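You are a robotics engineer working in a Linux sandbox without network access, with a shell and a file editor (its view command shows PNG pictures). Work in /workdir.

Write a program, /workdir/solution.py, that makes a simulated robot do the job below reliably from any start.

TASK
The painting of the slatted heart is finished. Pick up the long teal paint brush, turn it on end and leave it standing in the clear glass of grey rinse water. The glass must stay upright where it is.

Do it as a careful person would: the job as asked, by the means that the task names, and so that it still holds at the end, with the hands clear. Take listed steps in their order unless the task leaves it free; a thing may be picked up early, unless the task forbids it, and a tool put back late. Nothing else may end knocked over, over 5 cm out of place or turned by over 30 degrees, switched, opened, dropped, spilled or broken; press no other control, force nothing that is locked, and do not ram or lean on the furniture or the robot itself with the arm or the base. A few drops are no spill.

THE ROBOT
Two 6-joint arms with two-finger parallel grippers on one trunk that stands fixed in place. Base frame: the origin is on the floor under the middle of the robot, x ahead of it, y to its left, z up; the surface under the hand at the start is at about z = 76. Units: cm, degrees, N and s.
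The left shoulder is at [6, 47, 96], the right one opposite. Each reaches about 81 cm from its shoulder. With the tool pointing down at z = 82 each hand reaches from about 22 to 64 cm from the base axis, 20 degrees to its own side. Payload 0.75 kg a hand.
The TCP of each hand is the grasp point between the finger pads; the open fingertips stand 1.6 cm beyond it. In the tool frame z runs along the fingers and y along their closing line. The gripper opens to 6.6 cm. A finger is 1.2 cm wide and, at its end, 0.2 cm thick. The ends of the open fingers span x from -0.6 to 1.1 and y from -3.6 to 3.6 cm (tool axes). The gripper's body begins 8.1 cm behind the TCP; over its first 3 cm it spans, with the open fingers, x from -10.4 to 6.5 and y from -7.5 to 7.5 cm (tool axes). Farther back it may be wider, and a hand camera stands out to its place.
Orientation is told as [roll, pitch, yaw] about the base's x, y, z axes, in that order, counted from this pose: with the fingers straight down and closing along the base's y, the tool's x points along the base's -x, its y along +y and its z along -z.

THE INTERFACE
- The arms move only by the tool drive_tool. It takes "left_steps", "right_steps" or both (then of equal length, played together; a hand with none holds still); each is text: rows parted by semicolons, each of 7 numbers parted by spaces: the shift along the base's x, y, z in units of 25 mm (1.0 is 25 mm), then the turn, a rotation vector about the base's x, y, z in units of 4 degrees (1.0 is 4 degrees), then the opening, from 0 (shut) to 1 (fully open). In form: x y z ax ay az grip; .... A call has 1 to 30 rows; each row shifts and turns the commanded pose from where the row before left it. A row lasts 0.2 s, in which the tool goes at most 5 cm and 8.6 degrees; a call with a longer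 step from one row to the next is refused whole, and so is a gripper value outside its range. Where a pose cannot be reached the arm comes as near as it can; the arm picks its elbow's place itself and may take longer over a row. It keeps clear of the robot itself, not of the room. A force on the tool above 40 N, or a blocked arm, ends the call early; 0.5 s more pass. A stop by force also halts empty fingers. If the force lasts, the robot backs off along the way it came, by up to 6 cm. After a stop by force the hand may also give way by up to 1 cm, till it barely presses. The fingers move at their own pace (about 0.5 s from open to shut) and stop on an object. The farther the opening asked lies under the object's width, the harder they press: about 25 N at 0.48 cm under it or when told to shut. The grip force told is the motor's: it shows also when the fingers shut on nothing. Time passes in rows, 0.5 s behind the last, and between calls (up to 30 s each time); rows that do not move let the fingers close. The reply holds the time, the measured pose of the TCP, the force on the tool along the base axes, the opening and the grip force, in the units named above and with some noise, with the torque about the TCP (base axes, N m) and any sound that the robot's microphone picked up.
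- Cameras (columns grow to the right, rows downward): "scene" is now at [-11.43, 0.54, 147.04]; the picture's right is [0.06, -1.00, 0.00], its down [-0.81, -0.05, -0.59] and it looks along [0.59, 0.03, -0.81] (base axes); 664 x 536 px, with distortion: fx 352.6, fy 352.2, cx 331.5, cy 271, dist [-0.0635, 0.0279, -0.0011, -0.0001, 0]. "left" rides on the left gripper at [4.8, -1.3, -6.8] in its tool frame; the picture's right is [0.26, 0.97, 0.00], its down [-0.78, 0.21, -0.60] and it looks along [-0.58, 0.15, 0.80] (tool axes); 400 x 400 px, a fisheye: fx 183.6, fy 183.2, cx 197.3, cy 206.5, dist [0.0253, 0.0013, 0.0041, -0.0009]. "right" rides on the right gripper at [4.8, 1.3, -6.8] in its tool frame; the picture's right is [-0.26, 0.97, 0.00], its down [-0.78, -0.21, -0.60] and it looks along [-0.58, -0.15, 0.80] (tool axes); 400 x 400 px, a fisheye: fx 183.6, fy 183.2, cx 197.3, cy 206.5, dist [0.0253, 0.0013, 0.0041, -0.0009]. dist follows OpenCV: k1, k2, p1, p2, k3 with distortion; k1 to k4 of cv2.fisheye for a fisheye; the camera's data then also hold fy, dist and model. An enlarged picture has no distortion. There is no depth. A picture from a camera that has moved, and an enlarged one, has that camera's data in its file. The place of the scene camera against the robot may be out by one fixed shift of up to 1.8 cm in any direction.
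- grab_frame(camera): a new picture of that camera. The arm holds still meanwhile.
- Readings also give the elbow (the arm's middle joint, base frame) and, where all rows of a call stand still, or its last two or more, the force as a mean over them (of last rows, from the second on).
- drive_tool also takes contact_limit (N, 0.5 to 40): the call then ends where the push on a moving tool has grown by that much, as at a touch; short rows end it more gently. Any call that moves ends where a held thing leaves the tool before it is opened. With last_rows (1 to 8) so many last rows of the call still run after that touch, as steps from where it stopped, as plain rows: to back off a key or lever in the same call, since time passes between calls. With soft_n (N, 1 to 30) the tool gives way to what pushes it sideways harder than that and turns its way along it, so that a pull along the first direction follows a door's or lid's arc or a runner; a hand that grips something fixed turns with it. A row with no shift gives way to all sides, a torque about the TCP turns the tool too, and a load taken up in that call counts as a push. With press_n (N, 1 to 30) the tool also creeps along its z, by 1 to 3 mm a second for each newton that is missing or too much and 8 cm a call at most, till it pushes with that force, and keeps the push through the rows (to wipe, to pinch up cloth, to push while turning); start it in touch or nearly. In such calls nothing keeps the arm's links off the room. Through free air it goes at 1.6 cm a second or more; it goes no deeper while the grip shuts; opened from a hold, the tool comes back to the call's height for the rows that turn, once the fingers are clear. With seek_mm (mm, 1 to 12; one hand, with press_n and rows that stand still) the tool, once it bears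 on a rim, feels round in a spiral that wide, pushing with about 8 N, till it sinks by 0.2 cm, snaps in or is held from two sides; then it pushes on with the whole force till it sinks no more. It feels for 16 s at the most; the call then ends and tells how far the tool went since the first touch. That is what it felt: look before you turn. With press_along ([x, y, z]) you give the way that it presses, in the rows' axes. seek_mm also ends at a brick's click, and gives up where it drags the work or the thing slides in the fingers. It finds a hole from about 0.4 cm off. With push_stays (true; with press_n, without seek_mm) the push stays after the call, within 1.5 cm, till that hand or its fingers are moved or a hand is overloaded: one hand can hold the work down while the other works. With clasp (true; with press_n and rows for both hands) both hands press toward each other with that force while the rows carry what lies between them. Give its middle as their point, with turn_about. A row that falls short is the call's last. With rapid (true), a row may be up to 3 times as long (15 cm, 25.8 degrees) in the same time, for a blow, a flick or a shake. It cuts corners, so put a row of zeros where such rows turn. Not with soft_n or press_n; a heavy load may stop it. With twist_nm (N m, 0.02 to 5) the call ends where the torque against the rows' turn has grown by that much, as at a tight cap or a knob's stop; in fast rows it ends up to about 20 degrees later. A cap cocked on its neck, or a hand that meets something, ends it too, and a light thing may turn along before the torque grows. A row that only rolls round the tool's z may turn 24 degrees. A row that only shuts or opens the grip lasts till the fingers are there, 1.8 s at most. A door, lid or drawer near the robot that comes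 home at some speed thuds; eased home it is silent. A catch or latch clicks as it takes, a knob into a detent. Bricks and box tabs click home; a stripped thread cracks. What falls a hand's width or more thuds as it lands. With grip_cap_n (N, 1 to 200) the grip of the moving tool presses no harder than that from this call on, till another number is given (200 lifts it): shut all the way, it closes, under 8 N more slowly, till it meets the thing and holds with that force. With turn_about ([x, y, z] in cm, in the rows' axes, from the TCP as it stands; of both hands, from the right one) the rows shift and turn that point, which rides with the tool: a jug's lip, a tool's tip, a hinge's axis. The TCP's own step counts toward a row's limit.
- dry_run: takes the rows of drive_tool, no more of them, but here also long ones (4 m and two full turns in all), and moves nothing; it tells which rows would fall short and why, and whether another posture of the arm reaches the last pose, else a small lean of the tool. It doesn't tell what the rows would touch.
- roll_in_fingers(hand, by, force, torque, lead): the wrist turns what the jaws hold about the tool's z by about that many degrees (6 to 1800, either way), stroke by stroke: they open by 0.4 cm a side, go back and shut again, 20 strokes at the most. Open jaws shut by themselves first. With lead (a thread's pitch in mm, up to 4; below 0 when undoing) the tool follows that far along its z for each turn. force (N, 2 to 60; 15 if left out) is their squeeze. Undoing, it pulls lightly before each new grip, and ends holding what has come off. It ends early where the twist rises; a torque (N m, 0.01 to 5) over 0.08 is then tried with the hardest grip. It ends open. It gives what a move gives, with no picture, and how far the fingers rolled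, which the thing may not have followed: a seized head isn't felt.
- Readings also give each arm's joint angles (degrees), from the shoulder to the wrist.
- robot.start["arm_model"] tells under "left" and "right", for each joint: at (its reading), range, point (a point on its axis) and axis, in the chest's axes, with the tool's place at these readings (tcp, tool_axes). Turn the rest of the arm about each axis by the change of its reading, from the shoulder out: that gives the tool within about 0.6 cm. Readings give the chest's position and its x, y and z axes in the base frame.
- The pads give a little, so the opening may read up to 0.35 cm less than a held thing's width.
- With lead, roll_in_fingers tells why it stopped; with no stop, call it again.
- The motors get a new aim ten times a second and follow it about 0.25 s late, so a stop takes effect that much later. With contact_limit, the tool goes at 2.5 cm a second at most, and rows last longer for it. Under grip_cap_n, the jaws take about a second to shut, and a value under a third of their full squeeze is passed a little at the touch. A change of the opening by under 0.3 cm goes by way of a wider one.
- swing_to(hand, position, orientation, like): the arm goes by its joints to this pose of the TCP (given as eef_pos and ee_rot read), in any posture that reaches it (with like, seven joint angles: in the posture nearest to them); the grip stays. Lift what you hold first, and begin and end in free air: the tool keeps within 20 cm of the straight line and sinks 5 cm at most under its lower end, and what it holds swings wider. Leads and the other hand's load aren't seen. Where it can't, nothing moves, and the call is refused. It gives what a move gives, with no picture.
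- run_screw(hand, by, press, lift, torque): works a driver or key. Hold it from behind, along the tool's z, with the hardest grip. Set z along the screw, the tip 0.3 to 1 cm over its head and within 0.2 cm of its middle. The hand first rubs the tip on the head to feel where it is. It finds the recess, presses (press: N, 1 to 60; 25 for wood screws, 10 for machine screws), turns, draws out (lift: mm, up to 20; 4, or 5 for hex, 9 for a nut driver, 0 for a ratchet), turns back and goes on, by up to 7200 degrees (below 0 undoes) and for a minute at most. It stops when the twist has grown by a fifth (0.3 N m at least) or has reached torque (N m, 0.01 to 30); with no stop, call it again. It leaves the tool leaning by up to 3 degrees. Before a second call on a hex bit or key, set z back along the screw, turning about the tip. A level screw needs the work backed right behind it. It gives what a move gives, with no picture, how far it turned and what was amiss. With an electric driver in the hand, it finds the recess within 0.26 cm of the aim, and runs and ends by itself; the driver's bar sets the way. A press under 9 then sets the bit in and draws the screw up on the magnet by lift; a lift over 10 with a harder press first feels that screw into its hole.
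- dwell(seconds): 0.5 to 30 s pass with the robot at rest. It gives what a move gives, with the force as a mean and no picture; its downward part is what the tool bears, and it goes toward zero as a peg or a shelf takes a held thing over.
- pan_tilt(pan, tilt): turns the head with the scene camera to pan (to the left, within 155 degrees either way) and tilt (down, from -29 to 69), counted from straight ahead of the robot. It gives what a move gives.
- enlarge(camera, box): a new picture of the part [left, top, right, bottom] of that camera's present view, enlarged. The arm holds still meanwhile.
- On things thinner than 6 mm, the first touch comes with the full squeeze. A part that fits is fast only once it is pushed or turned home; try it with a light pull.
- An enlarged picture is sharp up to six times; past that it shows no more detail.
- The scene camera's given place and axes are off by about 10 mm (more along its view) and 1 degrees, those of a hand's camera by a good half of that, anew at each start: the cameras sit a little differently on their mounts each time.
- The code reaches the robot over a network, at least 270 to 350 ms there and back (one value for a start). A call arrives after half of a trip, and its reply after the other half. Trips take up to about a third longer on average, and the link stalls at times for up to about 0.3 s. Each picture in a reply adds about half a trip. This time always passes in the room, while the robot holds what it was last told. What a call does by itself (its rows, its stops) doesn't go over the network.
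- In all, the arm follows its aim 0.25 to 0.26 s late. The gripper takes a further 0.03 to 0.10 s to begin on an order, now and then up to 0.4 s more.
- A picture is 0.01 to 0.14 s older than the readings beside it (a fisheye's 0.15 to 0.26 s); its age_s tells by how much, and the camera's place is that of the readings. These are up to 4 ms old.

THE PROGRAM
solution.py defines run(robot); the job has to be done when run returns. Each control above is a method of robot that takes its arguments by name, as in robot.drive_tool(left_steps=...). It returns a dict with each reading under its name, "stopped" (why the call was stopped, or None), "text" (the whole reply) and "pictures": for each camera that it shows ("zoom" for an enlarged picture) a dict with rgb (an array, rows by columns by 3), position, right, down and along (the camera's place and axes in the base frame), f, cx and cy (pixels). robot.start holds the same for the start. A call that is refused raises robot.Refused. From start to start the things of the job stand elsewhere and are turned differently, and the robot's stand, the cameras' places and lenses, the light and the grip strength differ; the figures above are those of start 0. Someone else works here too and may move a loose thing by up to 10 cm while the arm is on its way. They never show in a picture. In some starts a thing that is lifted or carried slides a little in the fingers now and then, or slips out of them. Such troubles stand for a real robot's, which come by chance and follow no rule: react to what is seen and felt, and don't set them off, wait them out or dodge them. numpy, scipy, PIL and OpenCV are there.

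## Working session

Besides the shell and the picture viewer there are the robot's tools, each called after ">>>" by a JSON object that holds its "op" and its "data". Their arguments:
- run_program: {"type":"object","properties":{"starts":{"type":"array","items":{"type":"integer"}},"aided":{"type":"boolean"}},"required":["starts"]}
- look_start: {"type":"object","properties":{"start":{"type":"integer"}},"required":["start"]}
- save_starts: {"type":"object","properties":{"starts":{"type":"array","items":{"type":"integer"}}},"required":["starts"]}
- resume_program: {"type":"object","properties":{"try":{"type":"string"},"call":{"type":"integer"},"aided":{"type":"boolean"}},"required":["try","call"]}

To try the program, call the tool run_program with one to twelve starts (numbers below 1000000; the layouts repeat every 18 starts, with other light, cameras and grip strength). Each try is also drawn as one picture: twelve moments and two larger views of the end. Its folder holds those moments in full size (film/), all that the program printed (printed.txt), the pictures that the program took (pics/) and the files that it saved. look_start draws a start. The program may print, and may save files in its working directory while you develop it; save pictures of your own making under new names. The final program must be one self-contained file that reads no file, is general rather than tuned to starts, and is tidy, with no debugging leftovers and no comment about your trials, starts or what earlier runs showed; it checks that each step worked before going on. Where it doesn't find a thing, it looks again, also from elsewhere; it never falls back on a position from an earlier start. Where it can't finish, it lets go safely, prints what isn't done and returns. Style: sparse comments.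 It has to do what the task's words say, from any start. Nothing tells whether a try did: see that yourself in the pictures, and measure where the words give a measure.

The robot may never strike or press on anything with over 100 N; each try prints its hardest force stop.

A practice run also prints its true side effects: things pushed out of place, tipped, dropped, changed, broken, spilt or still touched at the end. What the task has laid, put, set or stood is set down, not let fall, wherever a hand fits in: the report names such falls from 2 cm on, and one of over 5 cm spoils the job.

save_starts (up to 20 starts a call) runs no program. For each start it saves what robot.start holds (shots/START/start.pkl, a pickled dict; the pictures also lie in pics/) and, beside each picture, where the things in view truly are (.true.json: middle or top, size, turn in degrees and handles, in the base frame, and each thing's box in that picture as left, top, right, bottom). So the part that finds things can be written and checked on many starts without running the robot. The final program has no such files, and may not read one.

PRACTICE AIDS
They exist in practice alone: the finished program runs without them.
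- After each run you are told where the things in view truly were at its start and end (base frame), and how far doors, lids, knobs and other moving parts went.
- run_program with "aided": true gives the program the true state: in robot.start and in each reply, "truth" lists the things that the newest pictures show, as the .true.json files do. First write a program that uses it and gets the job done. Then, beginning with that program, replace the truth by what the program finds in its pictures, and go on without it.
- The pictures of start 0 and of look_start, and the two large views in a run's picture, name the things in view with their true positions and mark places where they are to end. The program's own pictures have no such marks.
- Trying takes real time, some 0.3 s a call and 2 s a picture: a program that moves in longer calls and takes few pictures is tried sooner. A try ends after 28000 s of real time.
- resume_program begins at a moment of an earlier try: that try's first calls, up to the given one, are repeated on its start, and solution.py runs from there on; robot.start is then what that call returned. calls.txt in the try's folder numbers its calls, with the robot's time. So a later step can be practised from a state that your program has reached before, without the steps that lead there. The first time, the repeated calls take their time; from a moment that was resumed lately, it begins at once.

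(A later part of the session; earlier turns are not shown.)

```bash
cd /workdir && cat dev/job.py dev/dbg.py dev/build.py
```

```text
class Job:
    def __init__(self, robot):
        self.robot = robot
        self.readings = dict(robot.start)
        self.arms = [Arm(robot, self.readings, name) for name in ("left", "right")]
        self.arm, self.free = self.arms
        self.scene = View(robot.start["pictures"]["scene"])
        self.scene_error = np.zeros(3)
        self.glass = self.hold = self.lean = self.watcher = self.overview = self.picked = None
        self.lookouts = []

    def look(self, camera):
        view = View(self.robot.grab_frame(camera=camera)["pictures"][camera])
        if camera == "scene":
            view.eye -= self.scene_error
            self.scene = view
        return view

    def look_closely(self, camera, whole, point, radius):
        """An enlarged picture of what lies round a point in the camera's `whole` view."""
        middle = whole.project(point)[0]
        half = radius / whole.pixel_size(point)
        box = np.clip([middle - half, middle + half], 0, whole.size)
        if (box[1] - box[0]).min() < 20:
            return whole
        reply = self.robot.enlarge(camera=camera, box=[int(v) for v in box.ravel()])
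        view = View(reply["pictures"]["zoom"])
        view.eye = whole.eye.copy()
        return view

    def turn_head(self, pan, tilt):
        if np.abs(np.subtract(self.readings["head pan, tilt"], (pan, tilt))).max() > 2:
            self.readings.update(self.robot.pan_tilt(pan=pan, tilt=tilt))

    def other(self, arm):
        return self.arms[arm is self.arms[0]]

    def go_above(self, arm, x, aside):
        p = np.array([x, aside * np.sign(arm.chain.shoulder[1]), 106.0])
        if np.linalg.norm(arm.pose()[0] - p) > 4:
            arm.rise(104)
            arm.travel(arm.chain.solve(p, TOOL_DOWN), self.glass, self.other(arm))

    def park(self):
        for arm in self.arms:
            self.go_above(arm, 33, 40)

    def table_views(self):
        """Views of the table, from the plainest to the most roundabout."""
        self.turn_head(5, 48)
        self.overview = self.look("scene")
        yield self.overview
        for x, y in product((32, 52), (-24, 0, 24)):
            yield self.look_closely("scene", self.scene, np.array([x, y, TABLE]), 26)
        for pan in (-25, 30):
            self.turn_head(pan, 55)
            yield self.look("scene")
        self.turn_head(5, 48)
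        self.look("scene")
        for arm, (x, aside) in product(self.arms[::-1], ((32, 22), (30, 2), (44, 14))):
            self.go_above(arm, x, aside)
            yield self.look(arm.name)
            self.go_above(arm, 33, 40)

    def survey(self):
        """Find the glass and the lying brush."""
        self.park()
        brush = glass = None
        for view in self.table_views():
            brush = brush or find_brush(view, np.array([42, 0, LYING]), UP, 55)
            if glass is None and (rim := find_rim(view, np.array([42, 5, RIM]), 42, view.fisheye)):
                glass = view.onto_plane(rim[0], RIM * UP, UP)
            if brush and glass is not None:
                break
        else:
            raise Setback("the brush is not to be seen" if glass is not None else "the glass is not to be seen")
        self.park()
        self.glass = glass
        dbg_survey(self, brush)  # dbg
        return brush

    def choices(self, brush):
        """(cost, cost of the grasp alone, arm, slant) for each way to grip the brush."""
        for arm in self.arms:
            for cost, slant, q in plan_grasps(arm, brush, self.glass):
                placing = plan_placing(arm, fresh_hold(slant), self.glass, self.scene.eye, q)
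                yield cost + placing.cost, cost, arm, slant

    def approach(self, brush, slant):
        """Bring the open fingers down to the brush, looking again at each stage."""
        arm = self.arm
        p, R, q = grasp_pose(arm, brush, slant)
        high = arm.chain.solve(arm.within_reach(p - 14 * R[:, 2], R), R)
        arm.opening = 0.7
        arm.travel(q if high is None else high, self.glass, self.free)
        for leeway, height, opening in ((7.0, 6.0, 0.6), (3.0, 2.4, 0.5)):
            seen = find_brush(self.look(arm.name), brush.collar - 6 * brush.axis, UP, 20, brush, least=5.0)
            dbg_brush(self, brush, seen)  # dbg
            if not seen or degrees_between(seen.axis, brush.axis) > 20:
                raise Setback("the brush is not where it was")
            shift = (seen.collar - 9 * seen.axis) - (brush.collar - 9 * brush.axis)
            if np.linalg.norm(shift) > leeway:
                raise Setback("the brush is not where it was")
            brush, self.glass, self.scene_error = seen, self.glass + shift, self.scene_error - shift
            p, R, q = grasp_pose(arm, brush, slant, arm.joints())
            if q is None or clearance(arm.balls(q), self.glass) < 0.3:
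                raise Setback("no room to grip the brush this way")
            arm.opening = opening
            arm.move(p - height * R[:, 2], R, tries=2, tolerance=0.35)
        return brush

    def touch_table(self):
        """Feel for the table in small steps, then take the load off the fingertips."""
        arm, lag = self.arm, None
        step = max(arm.pose()[0][2] - TABLE - 2.5, 0.35)
        for _ in range(16):
            before = arm.pose()[0][2]
            arm.shift(-step * UP, speed=0.4, rest=1)
            z, step = arm.pose()[0][2], 0.35
            # Friction holds the arm back too, so a stall counts only once it has been sinking freely.
            if before - z > 0.2:
                lag = z - arm.aim[0][2]
            elif lag is not None and z - arm.aim[0][2] > lag + (0.45 if z < TABLE + 2.2 else 0.9):
                arm.shift(UP * (z - lag + 0.3 - arm.aim[0][2]), rest=1)
                return
        raise Setback("the fingers did not find the table")

    def pick(self, brush, slant):
        arm = self.arm
        brush = self.approach(brush, slant)
        self.touch_table()
        seen = find_brush(self.look(arm.name), brush.collar - 9 * brush.axis, UP, 12, brush, least=4.0)
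        dbg_brush(self, brush, seen)  # dbg
        p, R = arm.pose()
        if not seen or abs((p + R @ GRIP_POINT - seen.collar) @ np.cross(UP, seen.axis)) > 1.3:
            raise Setback("the brush is not between the fingers")
        for _ in range(3):
            arm.fingers(0.24)
            if slant[1]:
                arm.shift(-0.8 * UP, rest=1)
                arm.shift(0.6 * UP)
            arm.fingers(0.0)
            if arm.read("grip_force") > 9:
                break
        if not 0.35 < arm.read("grip_width") < 1.1:
            raise Setback("the fingers missed the brush")
        arm.holding, self.hold, self.picked = True, fresh_hold(slant), brush
        arm.shift(5 * UP, speed=1.0)

    def held_brush(self):
        p, R = self.arm.pose()
        axis = R @ self.hold.axis
        return Brush(p + R @ tip_in_tool(self.hold) - COLLAR * axis, axis, 0.0, False)

    def sight(self, camera, whole, like, plane=None):
        """(view, brush) from one camera, with the view set right by the glass's rim; or None."""
        focus = 0.5 * (self.glass + like.collar - 3 * like.axis)
        radius = 12 + 0.3 * np.linalg.norm(like.collar - self.glass)
        for view in (self.look_closely(camera, whole, focus, radius), None):
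            view = view or self.look(camera)
            rim = find_rim(view, self.glass, 7 if view.focal[0] > whole.focal[0] else 15, whole.fisheye)
            if rim:
                view = view.anchored(*rim, self.glass)
                brush = find_raised_brush(view, like, plane)
                dbg_sight(self, camera, view, rim, brush)  # dbg
                if brush:
                    return view, brush
        return None

    def measure(self):
        """Update the hold and the glass's place from both cameras; how many of them saw both."""
        p, R = self.arm.pose()
        like = self.held_brush()
        sights = [self.sight("scene", self.scene, like, R[:, 1]),
                  self.sight(self.free.name, self.watcher, like, R[:, 1])]
        sights = [s for s in sights if s]
        pivot = np.arctan2(self.hold.axis[2], self.hold.axis[0])

        def unpack(x):
            return Hold(unit([np.cos(x[0]), x[1], np.sin(x[0])]), x[2]), x[3:]

        def misses(x):
            hold, shift = unpack(x)
            axis = R @ hold.axis
            collar = p + R @ tip_in_tool(hold) - COLLAR * axis - shift
            terms = [(x[0] - pivot) / 0.7, x[1] / 0.06, (x[2] - self.hold.length) / 1.2,
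                     *shift[:2] / 4, (self.glass[2] + shift[2] - RIM) / 0.8]
            for view, brush in sights:
                along, across = sight_planes(view, brush)
                terms += [(collar - view.eye) @ along / 0.15, axis @ along / 0.02,
                          (collar - view.eye) @ across / (0.2 if brush.collar_seen else 1.0)]
            return terms

        fit = min((least_squares(misses, [pivot + more, 0, self.hold.length, 0, 0, 0])
                   for more in (0.0, 0.9)), key=lambda f: f.cost)
        dbg('  fit cost', round(fit.cost, 1), 'n', len(sights))  # dbg
        if fit.cost > 25:
            return 0
        self.hold, shift = unpack(fit.x)
        dbg_measure(self, shift)  # dbg
        self.glass = self.glass + shift
        return len(sights)

    def post_watcher(self, placing):
        q = plan_watching(self.free, self.arm, placing, self.glass, self.scene.eye, self.lookouts)
        if q is None:
            raise Setback("the free hand cannot get a view of the glass")
        self.lookouts.append(q)
        self.free.travel(q, self.glass, self.arm)
        self.watcher = self.look(self.free.name)

    def tip_error(self, placing, height):
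        p, R = self.arm.pose()
        return tip_goal(self.glass, placing.lean, height) - p - R @ tip_in_tool(self.hold)

    def lean_error(self, placing):
        return degrees_between(self.held_brush().axis, leaning(placing.lean))

    def hover(self):
        """Turn the brush on end and bring it over the middle of the glass."""
        arm, placing, planned_for = self.arm, None, self.glass
        arm.rise(102)
        for _ in range(10):
            moved = np.linalg.norm(self.glass - planned_for) > 5
            if placing is None or moved or self.lean_error(placing) > 8:
                placing = plan_placing(arm, self.hold, self.glass, self.scene.eye, arm.joints())
                if placing.R is None:
                    raise Setback("the glass is out of reach with the brush held this way")
                if moved or not self.lookouts:
                    self.lookouts, planned_for = [], self.glass
                    self.post_watcher(placing)
                self.lean = placing.lean
                arm.travel(placing.hover, self.glass, self.free)
            R = cv2.Rodrigues(np.cross(self.held_brush().axis, leaning(placing.lean)))[0] @ arm.pose()[1]
            arm.move(tip_goal(self.glass, placing.lean, HOVER - 2) - R @ tip_in_tool(self.hold), R, tries=2)
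            if self.measure() < 2:
                if self.lean_error(placing) <= 8:
                    self.post_watcher(placing)
            elif self.lean_error(placing) < 4 and np.linalg.norm(self.tip_error(placing, HOVER - 2)) < 2:
                return placing
        raise Setback("the brush could not be lined up with the glass")

    def lower(self, placing):
        """Lower the bristles to the floor of the glass; False if the brush must be lined up anew."""
        arm = self.arm
        for height in (1.5, -2.5, 2.5 - GLASS_DEPTH, 0.3 - GLASS_DEPTH):
            for _ in range(3):
                arm.move(arm.pose()[0] + self.tip_error(placing, height), speed=0.8, tries=3, tolerance=0.25)
                seen = self.measure()
                error = self.tip_error(placing, height)
                if self.lean_error(placing) > 9 or np.hypot(*error[:2]) > 2.5 or (height > 0 and seen < 2):
                    return False
                if np.hypot(*error[:2]) < 0.8 and error[2] > -0.5:
                    break
        return True

    def let_go(self):
        """Ease the brush onto the rim, then draw the fingers back from it."""
        arm = self.arm
        arm.holding = False
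        for opening in (0.2, 0.35, 0.55, 0.8, 1.0):
            if opening > arm.opening:
                arm.fingers(opening, rest=2)
                dbg_state(self, opening)  # dbg
        _, R = arm.pose()
        arm.shift(1.2 * R[:, 1] * (R[:, 1] @ self.lean), speed=0.6)
        arm.shift(12 * unit(-R[:, 2] + UP * excess(0.2 + R[2, 2])), speed=1.2)
        arm.rise(106)
        dbg_state(self, 'back')  # dbg
        self.robot.dwell(seconds=20); dbg_state(self, 'later')  # dbg

    def stands_in_glass(self):
        """Whether two views show the brush rising steeply from inside the rim."""
        axis = leaning(self.lean, 32)
        like = Brush(self.glass + 3.2 * self.lean + 3 * axis, axis, 0.0, False)
        for _ in range(2):
            sights = [self.sight("scene", self.scene, like), self.sight(self.free.name, self.watcher, like)]
            if all(sights):
                normals = np.array([sight_planes(*s)[0] for s in sights])
                offsets = [n @ (view.eye - self.glass) for n, (view, _) in zip(normals, sights)]
                crossing = np.linalg.lstsq(normals[:, :2], offsets, rcond=None)[0]
                axis = unit(np.cross(*normals))
                dbg('final crossing', crossing.round(2), 'lean', np.degrees(np.arccos(abs(axis[2]))).round(1))  # dbg
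                if np.hypot(*crossing) < RIM_RADIUS + 0.5 and abs(axis[2]) > 0.65:
                    return True
        return False

    def stand_brush(self):
        self.lookouts = []
        for _ in range(3):
            if self.lower(self.hover()):
                return self.let_go()
            self.arm.shift((RIM + GRIP_AT + HOVER + 1 - self.arm.pose()[0][2]) * UP, speed=1.0)
        raise Setback("the brush could not be lowered into the glass")

    def spare_spot(self, slant):
        """A bare place on the table from which the better placed hand can take the brush."""
        taker = min(self.arms, key=lambda arm: plan_placing(
            arm, fresh_hold((0, 0)), self.glass, self.scene.eye, arm.joints()).cost)
        best, least = self.picked, np.inf
        for x, y, yaw in product((32, 38, 44), range(-24, 25, 6), range(0, 360, 45)):
            axis = heading(yaw)
            spot = Brush(np.array([x, y, LYING]) + 6 * axis, axis, 0.0, False)
            line = spot.collar - np.linspace(-COLLAR, BRUSH_LENGTH - COLLAR, 9)[:, None] * axis
            cost = excess(14 - np.linalg.norm((line - self.glass)[:, :2], axis=1).min())
            cost += 0.03 * np.hypot(x - 40, y) + 0.5 * excess(28 - line[:, 0].min())
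            if cost < least and is_bare_table(self.overview, spot, self.picked):
                p, R, q = grasp_pose(self.arm, spot, slant)
                cost += self.arm.strain(q, self.glass) + taker.strain(grasp_pose(taker, spot, (0, 0))[2], self.glass)
                if cost < least and self.arm.chain.solve(p + GRIP_AT * (UP + axis), R) is not None:
                    best, least = spot, cost
        return best

    def lay_down(self):
        """Lay the brush on the table, on an arc about its tip in case it has turned in the fingers."""
        arm = self.arm
        slant = (min(np.degrees(np.arctan2(self.hold.axis[2], self.hold.axis[0])), 0.0), 0.0)
        arm.rise(104)
        spot = self.spare_spot(slant)
        p, R, _ = grasp_pose(arm, spot, slant)
        if p is None:
            raise Setback("there is no place to lay the brush down")
        self.go_above(self.free, 33, 40)
        radius = self.hold.length + 1.5
        arc = [arm.within_reach(p + 2 * UP + radius * (np.sin(a) * UP + (1 - np.cos(a)) * spot.axis), R)
               for a in np.radians(np.linspace(85, 0, 18))]
        arm.travel(arm.chain.solve(arc[0], R), self.glass, self.free)
        arm.drive([(point, R) for point in arc[1:]])
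        self.touch_table()
        arm.holding = False
        arm.fingers(0.4, rest=2)

    def free_hands(self):
        """From any state, get both hands empty, open and raised."""
        arm = self.arm
        if arm.holding and arm.grips_something():
            self.lay_down()
        elif self.lean is not None and np.linalg.norm((arm.pose()[0] - self.glass)[:2]) < 10:
            self.let_go()
        arm.holding = False
        if arm.opening < 1:
            arm.fingers(max(arm.opening, 0.4))
            arm.rise(104)
            arm.fingers(1.0)

    def attempt(self):
        self.free_hands()
        if self.lean is not None and self.stands_in_glass():
            return
        self.lean = None
        brush = self.survey()
        choices = list(self.choices(brush))
        if not choices:
            raise Setback("the brush lies out of reach")
        cost, _, self.arm, slant = min(choices, key=lambda choice: choice[:2])
        self.free = self.other(self.arm)
        dbg('plan', self.arm.name, slant, cost)  # dbg
        self.pick(brush, slant)
        if cost == np.inf:
            raise Setback("the brush has to be laid nearer to the other hand")
        self.stand_brush()
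        if not self.stands_in_glass():
            raise Setback("the brush is not seen standing in the glass")


def run(robot):
    robot = dbg_wrap(robot)  # dbg
    job = Job(robot)
    for _ in range(8):
        try:
            job.attempt()
            print("The brush stands in the glass.")
            return
        except (Setback, robot.Refused) as trouble:
            print(f"Setback: {trouble}")
    try:
        job.free_hands()
    except (Setback, robot.Refused) as trouble:
        print(f"Setback: {trouble}")
    print("Not done: the brush does not stand in the glass.")


import pickle
np.set_printoptions(precision=2, suppress=True, linewidth=200)
DBG = {'truth': {}, 'time': 0.0, 'calls': 0, 'pics': 0}
class _Wrap:
    def __init__(s, robot): s._r = robot; s.start = robot.start; s.Refused = robot.Refused; s._note(robot.start)
    def _note(s, r):
        for t in r.get('truth', []) or []: DBG['truth'][t['name']] = t
        DBG['time'] = r.get('time', DBG['time'])
    def __getattr__(s, name):
        def call(**kw):
            r = getattr(s._r, name)(**kw); DBG['calls'] += 1; s._note(r); return r
        return call
def dbg_wrap(robot): return _Wrap(robot)
def dbg(*a): print(f"[{DBG['calls']} {DBG['time']:.0f}s]", *a)
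def dbg_move(arm):
    p, R = arm.pose()
    dbg('   mv', arm.name, p, 'lag', p - arm.aim[0], rotvec(R @ arm.aim[1].T).round(0), 'F', arm.read('ft_force'), 'w', arm.read('grip_width'), arm.read('grip_force'), arm.joints().round().astype(int).tolist(), arm.readings['stopped'] or '')
def _true():
    T = DBG['truth']
    return T.get('teal flat brush'), T.get('rinse glass')
def dbg_survey(job, b):
    B, G = _true(); dbg('survey brush', b.collar - 6.25 * b.axis, round(angle_about(UP, AHEAD, b.axis)), round(float(b.score), 1), 'glass', job.glass, B and (B['centre'], B['yaw']), G and G['centre'])
def dbg_brush(job, old, b):
    B, G = _true(); p, R = job.arm.pose()
    if not b: return dbg('hand look: none', B and (B['centre'], B['yaw']))
    dbg('hand look', b.collar - 6.25 * b.axis, round(angle_about(UP, AHEAD, b.axis), 1), 'score', round(float(b.score), 1), b.collar_seen, 'lateral', round((p + R @ GRIP_POINT - b.collar) @ np.cross(UP, b.axis), 2), B and (B['centre'], B['yaw']))
def dbg_sight(job, cam, view, rim, b):
    dbg('  sight', cam, 'f', round(view.focal[0]), 'rim', rim[0] - job.glass, rim[1][:2], b and (round(float(b.score), 1), bool(b.collar_seen)))
def dbg_measure(job, shift):
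    B, G = _true(); b = job.held_brush(); g = job.glass + shift
    o = ''
    if B and G:
        o = f"centre err {(b.collar - 6.25 * b.axis - g) - (np.array(B['centre']) - [*G['centre'][:2], RIM])} foot {B['foot_top_z']} glass {G['centre']} {G['tilt']}"
    dbg('measure tip', b.collar + COLLAR * b.axis - g, 'axis', b.axis, 'hold', job.hold.axis, round(job.hold.length, 2), 'G', g, o)
def dbg_state(job, tag):
    job.robot.grab_frame(camera='scene'); B, G = _true()
    if B and G:
        c = np.array(B['centre']) - G['centre']; h = B['foot_top_z'][1] - B['foot_top_z'][0]
        th = np.arccos(min(1, (h - 0.25) / 23.9))
        dbg('TRUE', tag, 'centre', c[:2], 'lean', round(np.degrees(th), 1), 'tip at', round(np.hypot(*c[:2]) - 11.95 * np.sin(th), 1), B['foot_top_z'], 'tilt', B['tilt'], 'yaw', B['yaw'], G['centre'], G['tilt'])
import sys
final='final' in sys.argv
parts=['kin','const','view','see','arm','plan','job']+([] if final else ['dbg'])
s=''.join(open(f'/workdir/dev/{p}.py').read() for p in parts)
if final: s=''.join(l for l in s.splitlines(True) if not l.rstrip().endswith('# dbg'))
compile(s,'solution.py','exec')
open('/workdir/solution.py','w').write(s); print(len(s.splitlines()),'lines')
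```

```bash
cd /workdir && python3 dev/build.py && ls runs | tail -5
```

```text
1078 lines
018_start3
019_start3
020_start1
020_start5
020_start9
```

>>> {"op": "run_program", "data": {"starts": [14,16,17], "aided": true}}

```text
start 14: the program ran to its end; ended at 37 s after 19 calls; force stops 0; side effects: teal brush was dragged, not carried; picture: runs/021_start14/film.png
truly, at the start (base frame, cm): teal flat brush middle [52.0, -8.8, 76.4], turned -91.0 degrees; rinse glass middle [43.2, 2.2, 80.6], turned -178.0 degrees
truly, at the end (base frame, cm): teal flat brush middle [51.7, -3.6, 76.4], turned -92.0 degrees; rinse glass middle [43.2, 2.2, 80.6], turned -178.0 degrees; small wooden heart middle [62.9, 36.0, 76.3], turned -80.0 degrees
ght (-12, 0) 3.034092200637211
[4 10s] travel right lift 0 rows 18 room [5.0, 5.0, 5.0, 5.0, 5.0, 5.0] [ 36.33  45.19  48.75   9.63  78.84 -53.75]
[5 16s]    mv right [ 50.59 -10.33  91.32] lag [-0.14 -0.31  0.  ] [-0.  2. -0.] F [-21.3, -15.6, -2.2] w 4.59 0.1 [36, 46, 47, 10, 81, -54] 
[6 16s] hand look [51.82 -9.3  76.4 ] -89.6 score 20.7 True lateral -1.27 ([52.0, -8.8, 76.4], -91.0)
[7 19s]    mv right [51.68 -7.35 83.35] lag [-0.27 -0.4  -0.14] [-0.  2. -0.] F [-21.7, -18.0, 2.8] w 3.99 0.0 [38, 57, 42, 10, 75, -55] 
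[8 19s] hand look [51.76 -4.05 76.4 ] -90.6 score 20.0 True lateral -0.06 ([51.7, -3.6, 76.4], -92.0)
Setback: the brush is not where it was
[9 20s]    mv right [51.73 -7.28 83.32] lag [-0.22 -0.33 -0.17] [-0.  2. -0.] F [-20.5, -16.5, 2.1] w 3.99 0.0 [38, 57, 42, 10, 75, -55] 
[10 24s]    mv right [ 48.03 -10.27 103.62] lag [ 0.36  0.06 -2.38] [-1.  3. -0.] F [4.3, 1.6, -5.7] w 3.99 0.0 [38, 47, 21, 10, 106, -50] 
[11 26s]    mv right [ 48.01 -10.22 103.51] lag [ 0.34  0.11 -2.49] [-1.  3. -0.] F [-0.2, -1.0, -0.7] w 6.59 0.0 [38, 47, 22, 10, 106, -50] 
[11 26s] travel right lift 0 rows 16 room [5.0, 5.0, 5.0, 5.0, 5.0, 5.0] [ 14.53 -15.18 106.21   0.01  89.    14.48]
[12 30s]    mv right [ 33.19 -39.81 106.  ] lag [ 0.19  0.19 -0.  ] [1. 1. 0.] F [12.1, 3.3, 6.8] w 6.59 0.0 [14, -14, 105, 1, 90, 14] 
[13 30s] survey brush [51.5  -4.05 76.4 ] -91 13.6 glass [42.8   1.69 85.1 ] ([51.7, -3.6, 76.4], -92.0) [43.2, 2.2, 80.6]
Setback: the brush lies out of reach
[14 30s] survey brush [51.52 -4.   76.4 ] -91 13.6 glass [42.8  1.7 85.1] ([51.7, -3.6, 76.4], -92.0) [43.2, 2.2, 80.6]
Setback: the brush lies out of reach
[15 30s] survey brush [51.5  -4.05 76.4 ] -91 15.0 glass [42.8   1.69 85.1 ] ([51.7, -3.6, 76.4], -92.0) [43.2, 2.2, 80.6]
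Setback: the brush lies out of reach
[16 30s] survey brush [51.51 -4.   76.4 ] -91 14.2 glass [42.8   1.69 85.1 ] ([51.7, -3.6, 76.4], -92.0) [43.2, 2.2, 80.6]
Setback: the brush lies out of reach
[17 30s] survey brush [51.5 -4.1 76.4] -91 13.9 glass [42.8   1.69 85.1 ] ([51.7, -3.6, 76.4], -92.0) [43.2, 2.2, 80.6]
Setback: the brush lies out of reach
[18 30s] survey brush [51.5  -4.05 76.4 ] -91 13.8 glass [42.8  1.7 85.1] ([51.7, -3.6, 76.4], -92.0) [43.2, 2.2, 80.6]
Setback: the brush lies out of reach
[19 30s] survey brush [51.51 -4.05 76.4 ] -91 14.5 glass [42.8  1.7 85.1] ([51.7, -3.6, 76.4], -92.0) [43.2, 2.2, 80.6]
Setback: the brush lies out of reach
Not done: the brush does not stand in the glass.

start 16: the program ran to its end; ended at 239 s after 125 calls; force stops 0; side effects: none; picture: runs/021_start16/film.png
truly, at the start (base frame, cm): teal flat brush middle [36.4, -12.9, 76.4], turned 130.0 degrees; rinse glass middle [23.4, 10.2, 80.6], turned -84.0 degrees; pine plaque middle [58.0, 22.0, 76.6], turned -90.0 degrees; fine brush middle [59.9, 9.0, 76.4], turned -2.0 degrees; wide brush middle [61.0, 4.6, 76.5], turned 2.0 degrees; small wooden heart middle [52.9, 36.0, 76.3], turned -80.0 degrees
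truly, at the end (base frame, cm): teal flat brush middle [26.7, 7.6, 86.7], turned 142.0 degrees; rinse glass middle [23.4, 10.2, 80.6], turned -84.0 degrees; pine plaque middle [58.0, 22.0, 76.6], turned -90.0 degrees; small wooden heart middle [52.9, 36.0, 76.3], turned -80.0 degrees; fine brush middle [59.9, 9.0, 76.4], turned -2.0 degrees
[-0. -0.] (16.0, True)
[107 196s]   sight right f 470 rim [ 0.18 -3.47  2.08] [0.06 0.03] (11.3, True)
[107 196s]   fit cost 0.8 n 2
[107 196s] measure tip [-1.22  0.63 -7.49] axis [-0.34  0.18 -0.92] hold [ 1.    0.02 -0.06] 15.99 G [24.12 10.42 85.  ] centre err [-0.17  0.15 -0.16] foot [77.6, 100.1] glass [23.4, 10.2, 80.6] 0
[108 200s]    mv left [28.77  9.25 92.23] lag [-0.06  0.08  0.28] [ 0.  1. -1.] F [-4.9, 4.5, 6.0] w 1.33 0.1 [33, 32, 119, 101, 84, -128] 
[109 200s] TRUE 0.2 centre [ 3.3 -2.6] lean 35.5 tip at -2.7 [76.9, 96.6] tilt 127 yaw 142.0 [23.4, 10.2, 80.6] 0
[110 202s]    mv left [28.79  9.24 92.25] lag [-0.04  0.07  0.3 ] [ 0.  1. -1.] F [-4.7, 3.6, 5.0] w 2.34 0.0 [33, 32, 119, 101, 84, -128] 
[111 202s] TRUE 0.35 centre [ 3.3 -2.6] lean 35.5 tip at -2.7 [76.9, 96.6] tilt 127 yaw 142.0 [23.4, 10.2, 80.6] 0
[112 204s]    mv left [28.79  9.23 92.25] lag [-0.04  0.06  0.3 ] [ 0.  1. -1.] F [-3.2, 1.5, 4.5] w 3.65 0.0 [33, 32, 119, 101, 84, -128] 
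[113 204s] TRUE 0.55 centre [ 3.3 -2.6] lean 35.5 tip at -2.7 [76.9, 96.6] tilt 127 yaw 142.0 [23.4, 10.2, 80.6] 0
[114 206s]    mv left [28.79  9.22 92.24] lag [-0.04  0.05  0.29] [ 0.  1. -1.] F [-3.2, 2.5, 3.0] w 5.25 0.0 [33, 32, 119, 101, 84, -128] 
[115 206s] TRUE 0.8 centre [ 3.3 -2.6] lean 35.5 tip at -2.7 [76.9, 96.6] tilt 127 yaw 142.0 [23.4, 10.2, 80.6] 0
[116 208s]    mv left [28.78  9.22 92.26] lag [-0.05  0.05  0.31] [ 0.  1. -1.] F [-3.5, 1.9, 5.5] w 6.53 0.0 [33, 32, 119, 101, 84, -128] 
[117 208s] TRUE 1.0 centre [ 3.3 -2.6] lean 35.5 tip at -2.7 [76.9, 96.6] tilt 127 yaw 142.0 [23.4, 10.2, 80.6] 0
[118 210s]    mv left [29.49  8.85 91.74] lag [-0.28  0.04  0.23] [ 0.  1. -1.] F [-11.0, 6.3, 6.9] w 6.53 0.0 [32, 34, 117, 101, 85, -128] 
[119 213s]    mv left [33.6  19.57 93.01] lag [-0.3  -0.26 -0.85] [ 1.  2. -1.] F [2.9, -2.0, -9.7] w 6.53 0.1 [14, 31, 119, 85, 94, -125] 
[120 216s]    mv left [ 34.14  19.6  106.97] lag [ 0.24 -0.23 -1.03] [ 1.  3. -1.] F [-2.2, 0.2, -8.9] w 6.53 0.1 [14, 11, 114, 86, 96, -100] 
[121 216s] TRUE back centre [ 3.3 -2.6] lean 35.5 tip at -2.7 [76.9, 96.6] tilt 127 yaw 142.0 [23.4, 10.2, 80.6] 0
[123 237s] TRUE later centre [ 3.3 -2.6] lean 35.5 tip at -2.7 [76.9, 96.6] tilt 127 yaw 142.0 [23.4, 10.2, 80.6] 0
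[124 237s]   sight scene f 1524 rim [-2.67 -0.25  1.72] [-0. -0.] (13.5, False)
[125 237s]   sight right f 461 rim [ 0.19 -3.54  2.23] [0.05 0.04] (11.6, False)
[125 237s] final crossing [ 2.44 -1.75] lean 35.4
The brush stands in the glass.

start 17: the program ran to its end; ended at 127 s after 71 calls; force stops 0; side effects: none; picture: runs/021_start17/film.png
truly, at the start (base frame, cm): teal flat brush middle [31.7, -13.2, 76.4], turned 70.0 degrees; rinse glass middle [35.5, 29.5, 80.6], turned 82.0 degrees
truly, at the end (base frame, cm): teal flat brush middle [34.5, 25.4, 86.8], turned 73.0 degrees; rinse glass middle [35.5, 29.5, 80.6], turned 82.0 degrees; small wooden heart middle [52.9, 46.0, 76.3], turned -80.0 degrees; wooden star middle [59.3, 52.6, 76.3], turned -70.0 degrees; pine plaque middle [58.0, 32.0, 76.6], turned -90.0 degrees; fine brush middle [59.9, 19.0, 76.4], turned -2.0 degrees
85s]   sight scene f 1742 rim [-4.45  0.79  3.29] [-0. -0.] (14.3, True)
[53 85s]   sight left f 402 rim [-1.53  1.05 -0.67] [-0.03 -0.03] (13.6, True)
[53 85s]   fit cost 0.4 n 2
[53 85s] measure tip [ 0.03  1.51 -7.41] axis [ 0.01  0.39 -0.92] hold [0.92 0.01 0.38] 15.82 G [37.   29.29 85.15] centre err [-0.13  0.19 -0.19] foot [77.4, 100.4] glass [35.5, 29.5, 80.6] 0
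[54 88s]    mv right [36.36 23.53 92.24] lag [-0.3  -0.08  0.05] [ 0. -0.  1.] F [2.3, 3.2, 4.1] w 1.39 0.0 [71, 63, 48, -135, 23, 152] 
[55 88s] TRUE 0.2 centre [-1.  -4.1] lean 35.5 tip at -2.7 [76.9, 96.6] tilt 127 yaw 73.0 [35.5, 29.5, 80.6] 0
[56 91s]    mv right [36.39 23.51 92.12] lag [-0.27 -0.1  -0.07] [-0. -0.  1.] F [0.0, 3.0, 2.1] w 2.38 0.0 [71, 63, 48, -135, 23, 152] 
[57 91s] TRUE 0.35 centre [-1.  -4.1] lean 35.5 tip at -2.7 [76.9, 96.6] tilt 127 yaw 73.0 [35.5, 29.5, 80.6] 0
[58 92s]    mv right [36.34 23.53 92.07] lag [-0.32 -0.08 -0.12] [0. 0. 1.] F [1.5, 7.1, 3.3] w 3.68 0.1 [71, 63, 48, -136, 23, 152] 
[59 92s] TRUE 0.55 centre [-1.  -4.1] lean 35.5 tip at -2.7 [76.9, 96.6] tilt 127 yaw 73.0 [35.5, 29.5, 80.6] 0
[60 94s]    mv right [36.41 23.44 91.91] lag [-0.25 -0.17 -0.28] [-0.  0.  1.] F [-4.7, -7.8, 4.6] w 5.27 0.0 [71, 63, 48, -134, 23, 151] 
[61 94s] TRUE 0.8 centre [-1.  -4.1] lean 35.5 tip at -2.7 [76.9, 96.6] tilt 127 yaw 73.0 [35.5, 29.5, 80.6] 0
[62 96s]    mv right [36.41 23.44 91.88] lag [-0.25 -0.17 -0.31] [-0.  0.  1.] F [-3.1, -7.9, 5.1] w 6.57 0.2 [71, 63, 48, -134, 23, 151] 
[63 96s] TRUE 1.0 centre [-1.  -4.1] lean 35.5 tip at -2.7 [76.9, 96.6] tilt 127 yaw 73.0 [35.5, 29.5, 80.6] 0
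[64 98s]    mv right [36.89 23.23 91.75] lag [-0.29  0.01 -0.29] [-0. -0.  1.] F [3.5, 8.4, 1.4] w 6.57 0.1 [70, 63, 48, -136, 23, 153] 
[65 101s]    mv right [30.34 13.41 92.14] lag [ 0.01 -0.25 -2.26] [-2.  1.  1.] F [5.8, 19.1, -8.3] w 6.57 0.0 [74, 41, 92, -149, 41, 170] 
[66 104s]    mv right [ 30.2  13.7 105.3] lag [-0.13  0.04 -2.7 ] [-3.  1.  1.] F [-0.9, -2.8, -9.4] w 6.57 0.0 [74, 27, 87, -130, 26, 148] 
[67 104s] TRUE back centre [-1.  -4.1] lean 35.5 tip at -2.7 [76.9, 96.6] tilt 127 yaw 73.0 [35.5, 29.5, 80.6] 0
[69 125s] TRUE later centre [-1.  -4.1] lean 35.5 tip at -2.7 [76.9, 96.6] tilt 127 yaw 73.0 [35.5, 29.5, 80.6] 0
[70 125s]   sight scene f 1704 rim [-4.19  0.96  2.87] [-0. -0.] (9.1, False)
[71 125s]   sight left f 399 rim [-1.46  1.03 -0.83] [-0.03 -0.03] (12.6, False)
[71 125s] final crossing [-0.69 -2.73] lean 37.7
The brush stands in the glass.
```

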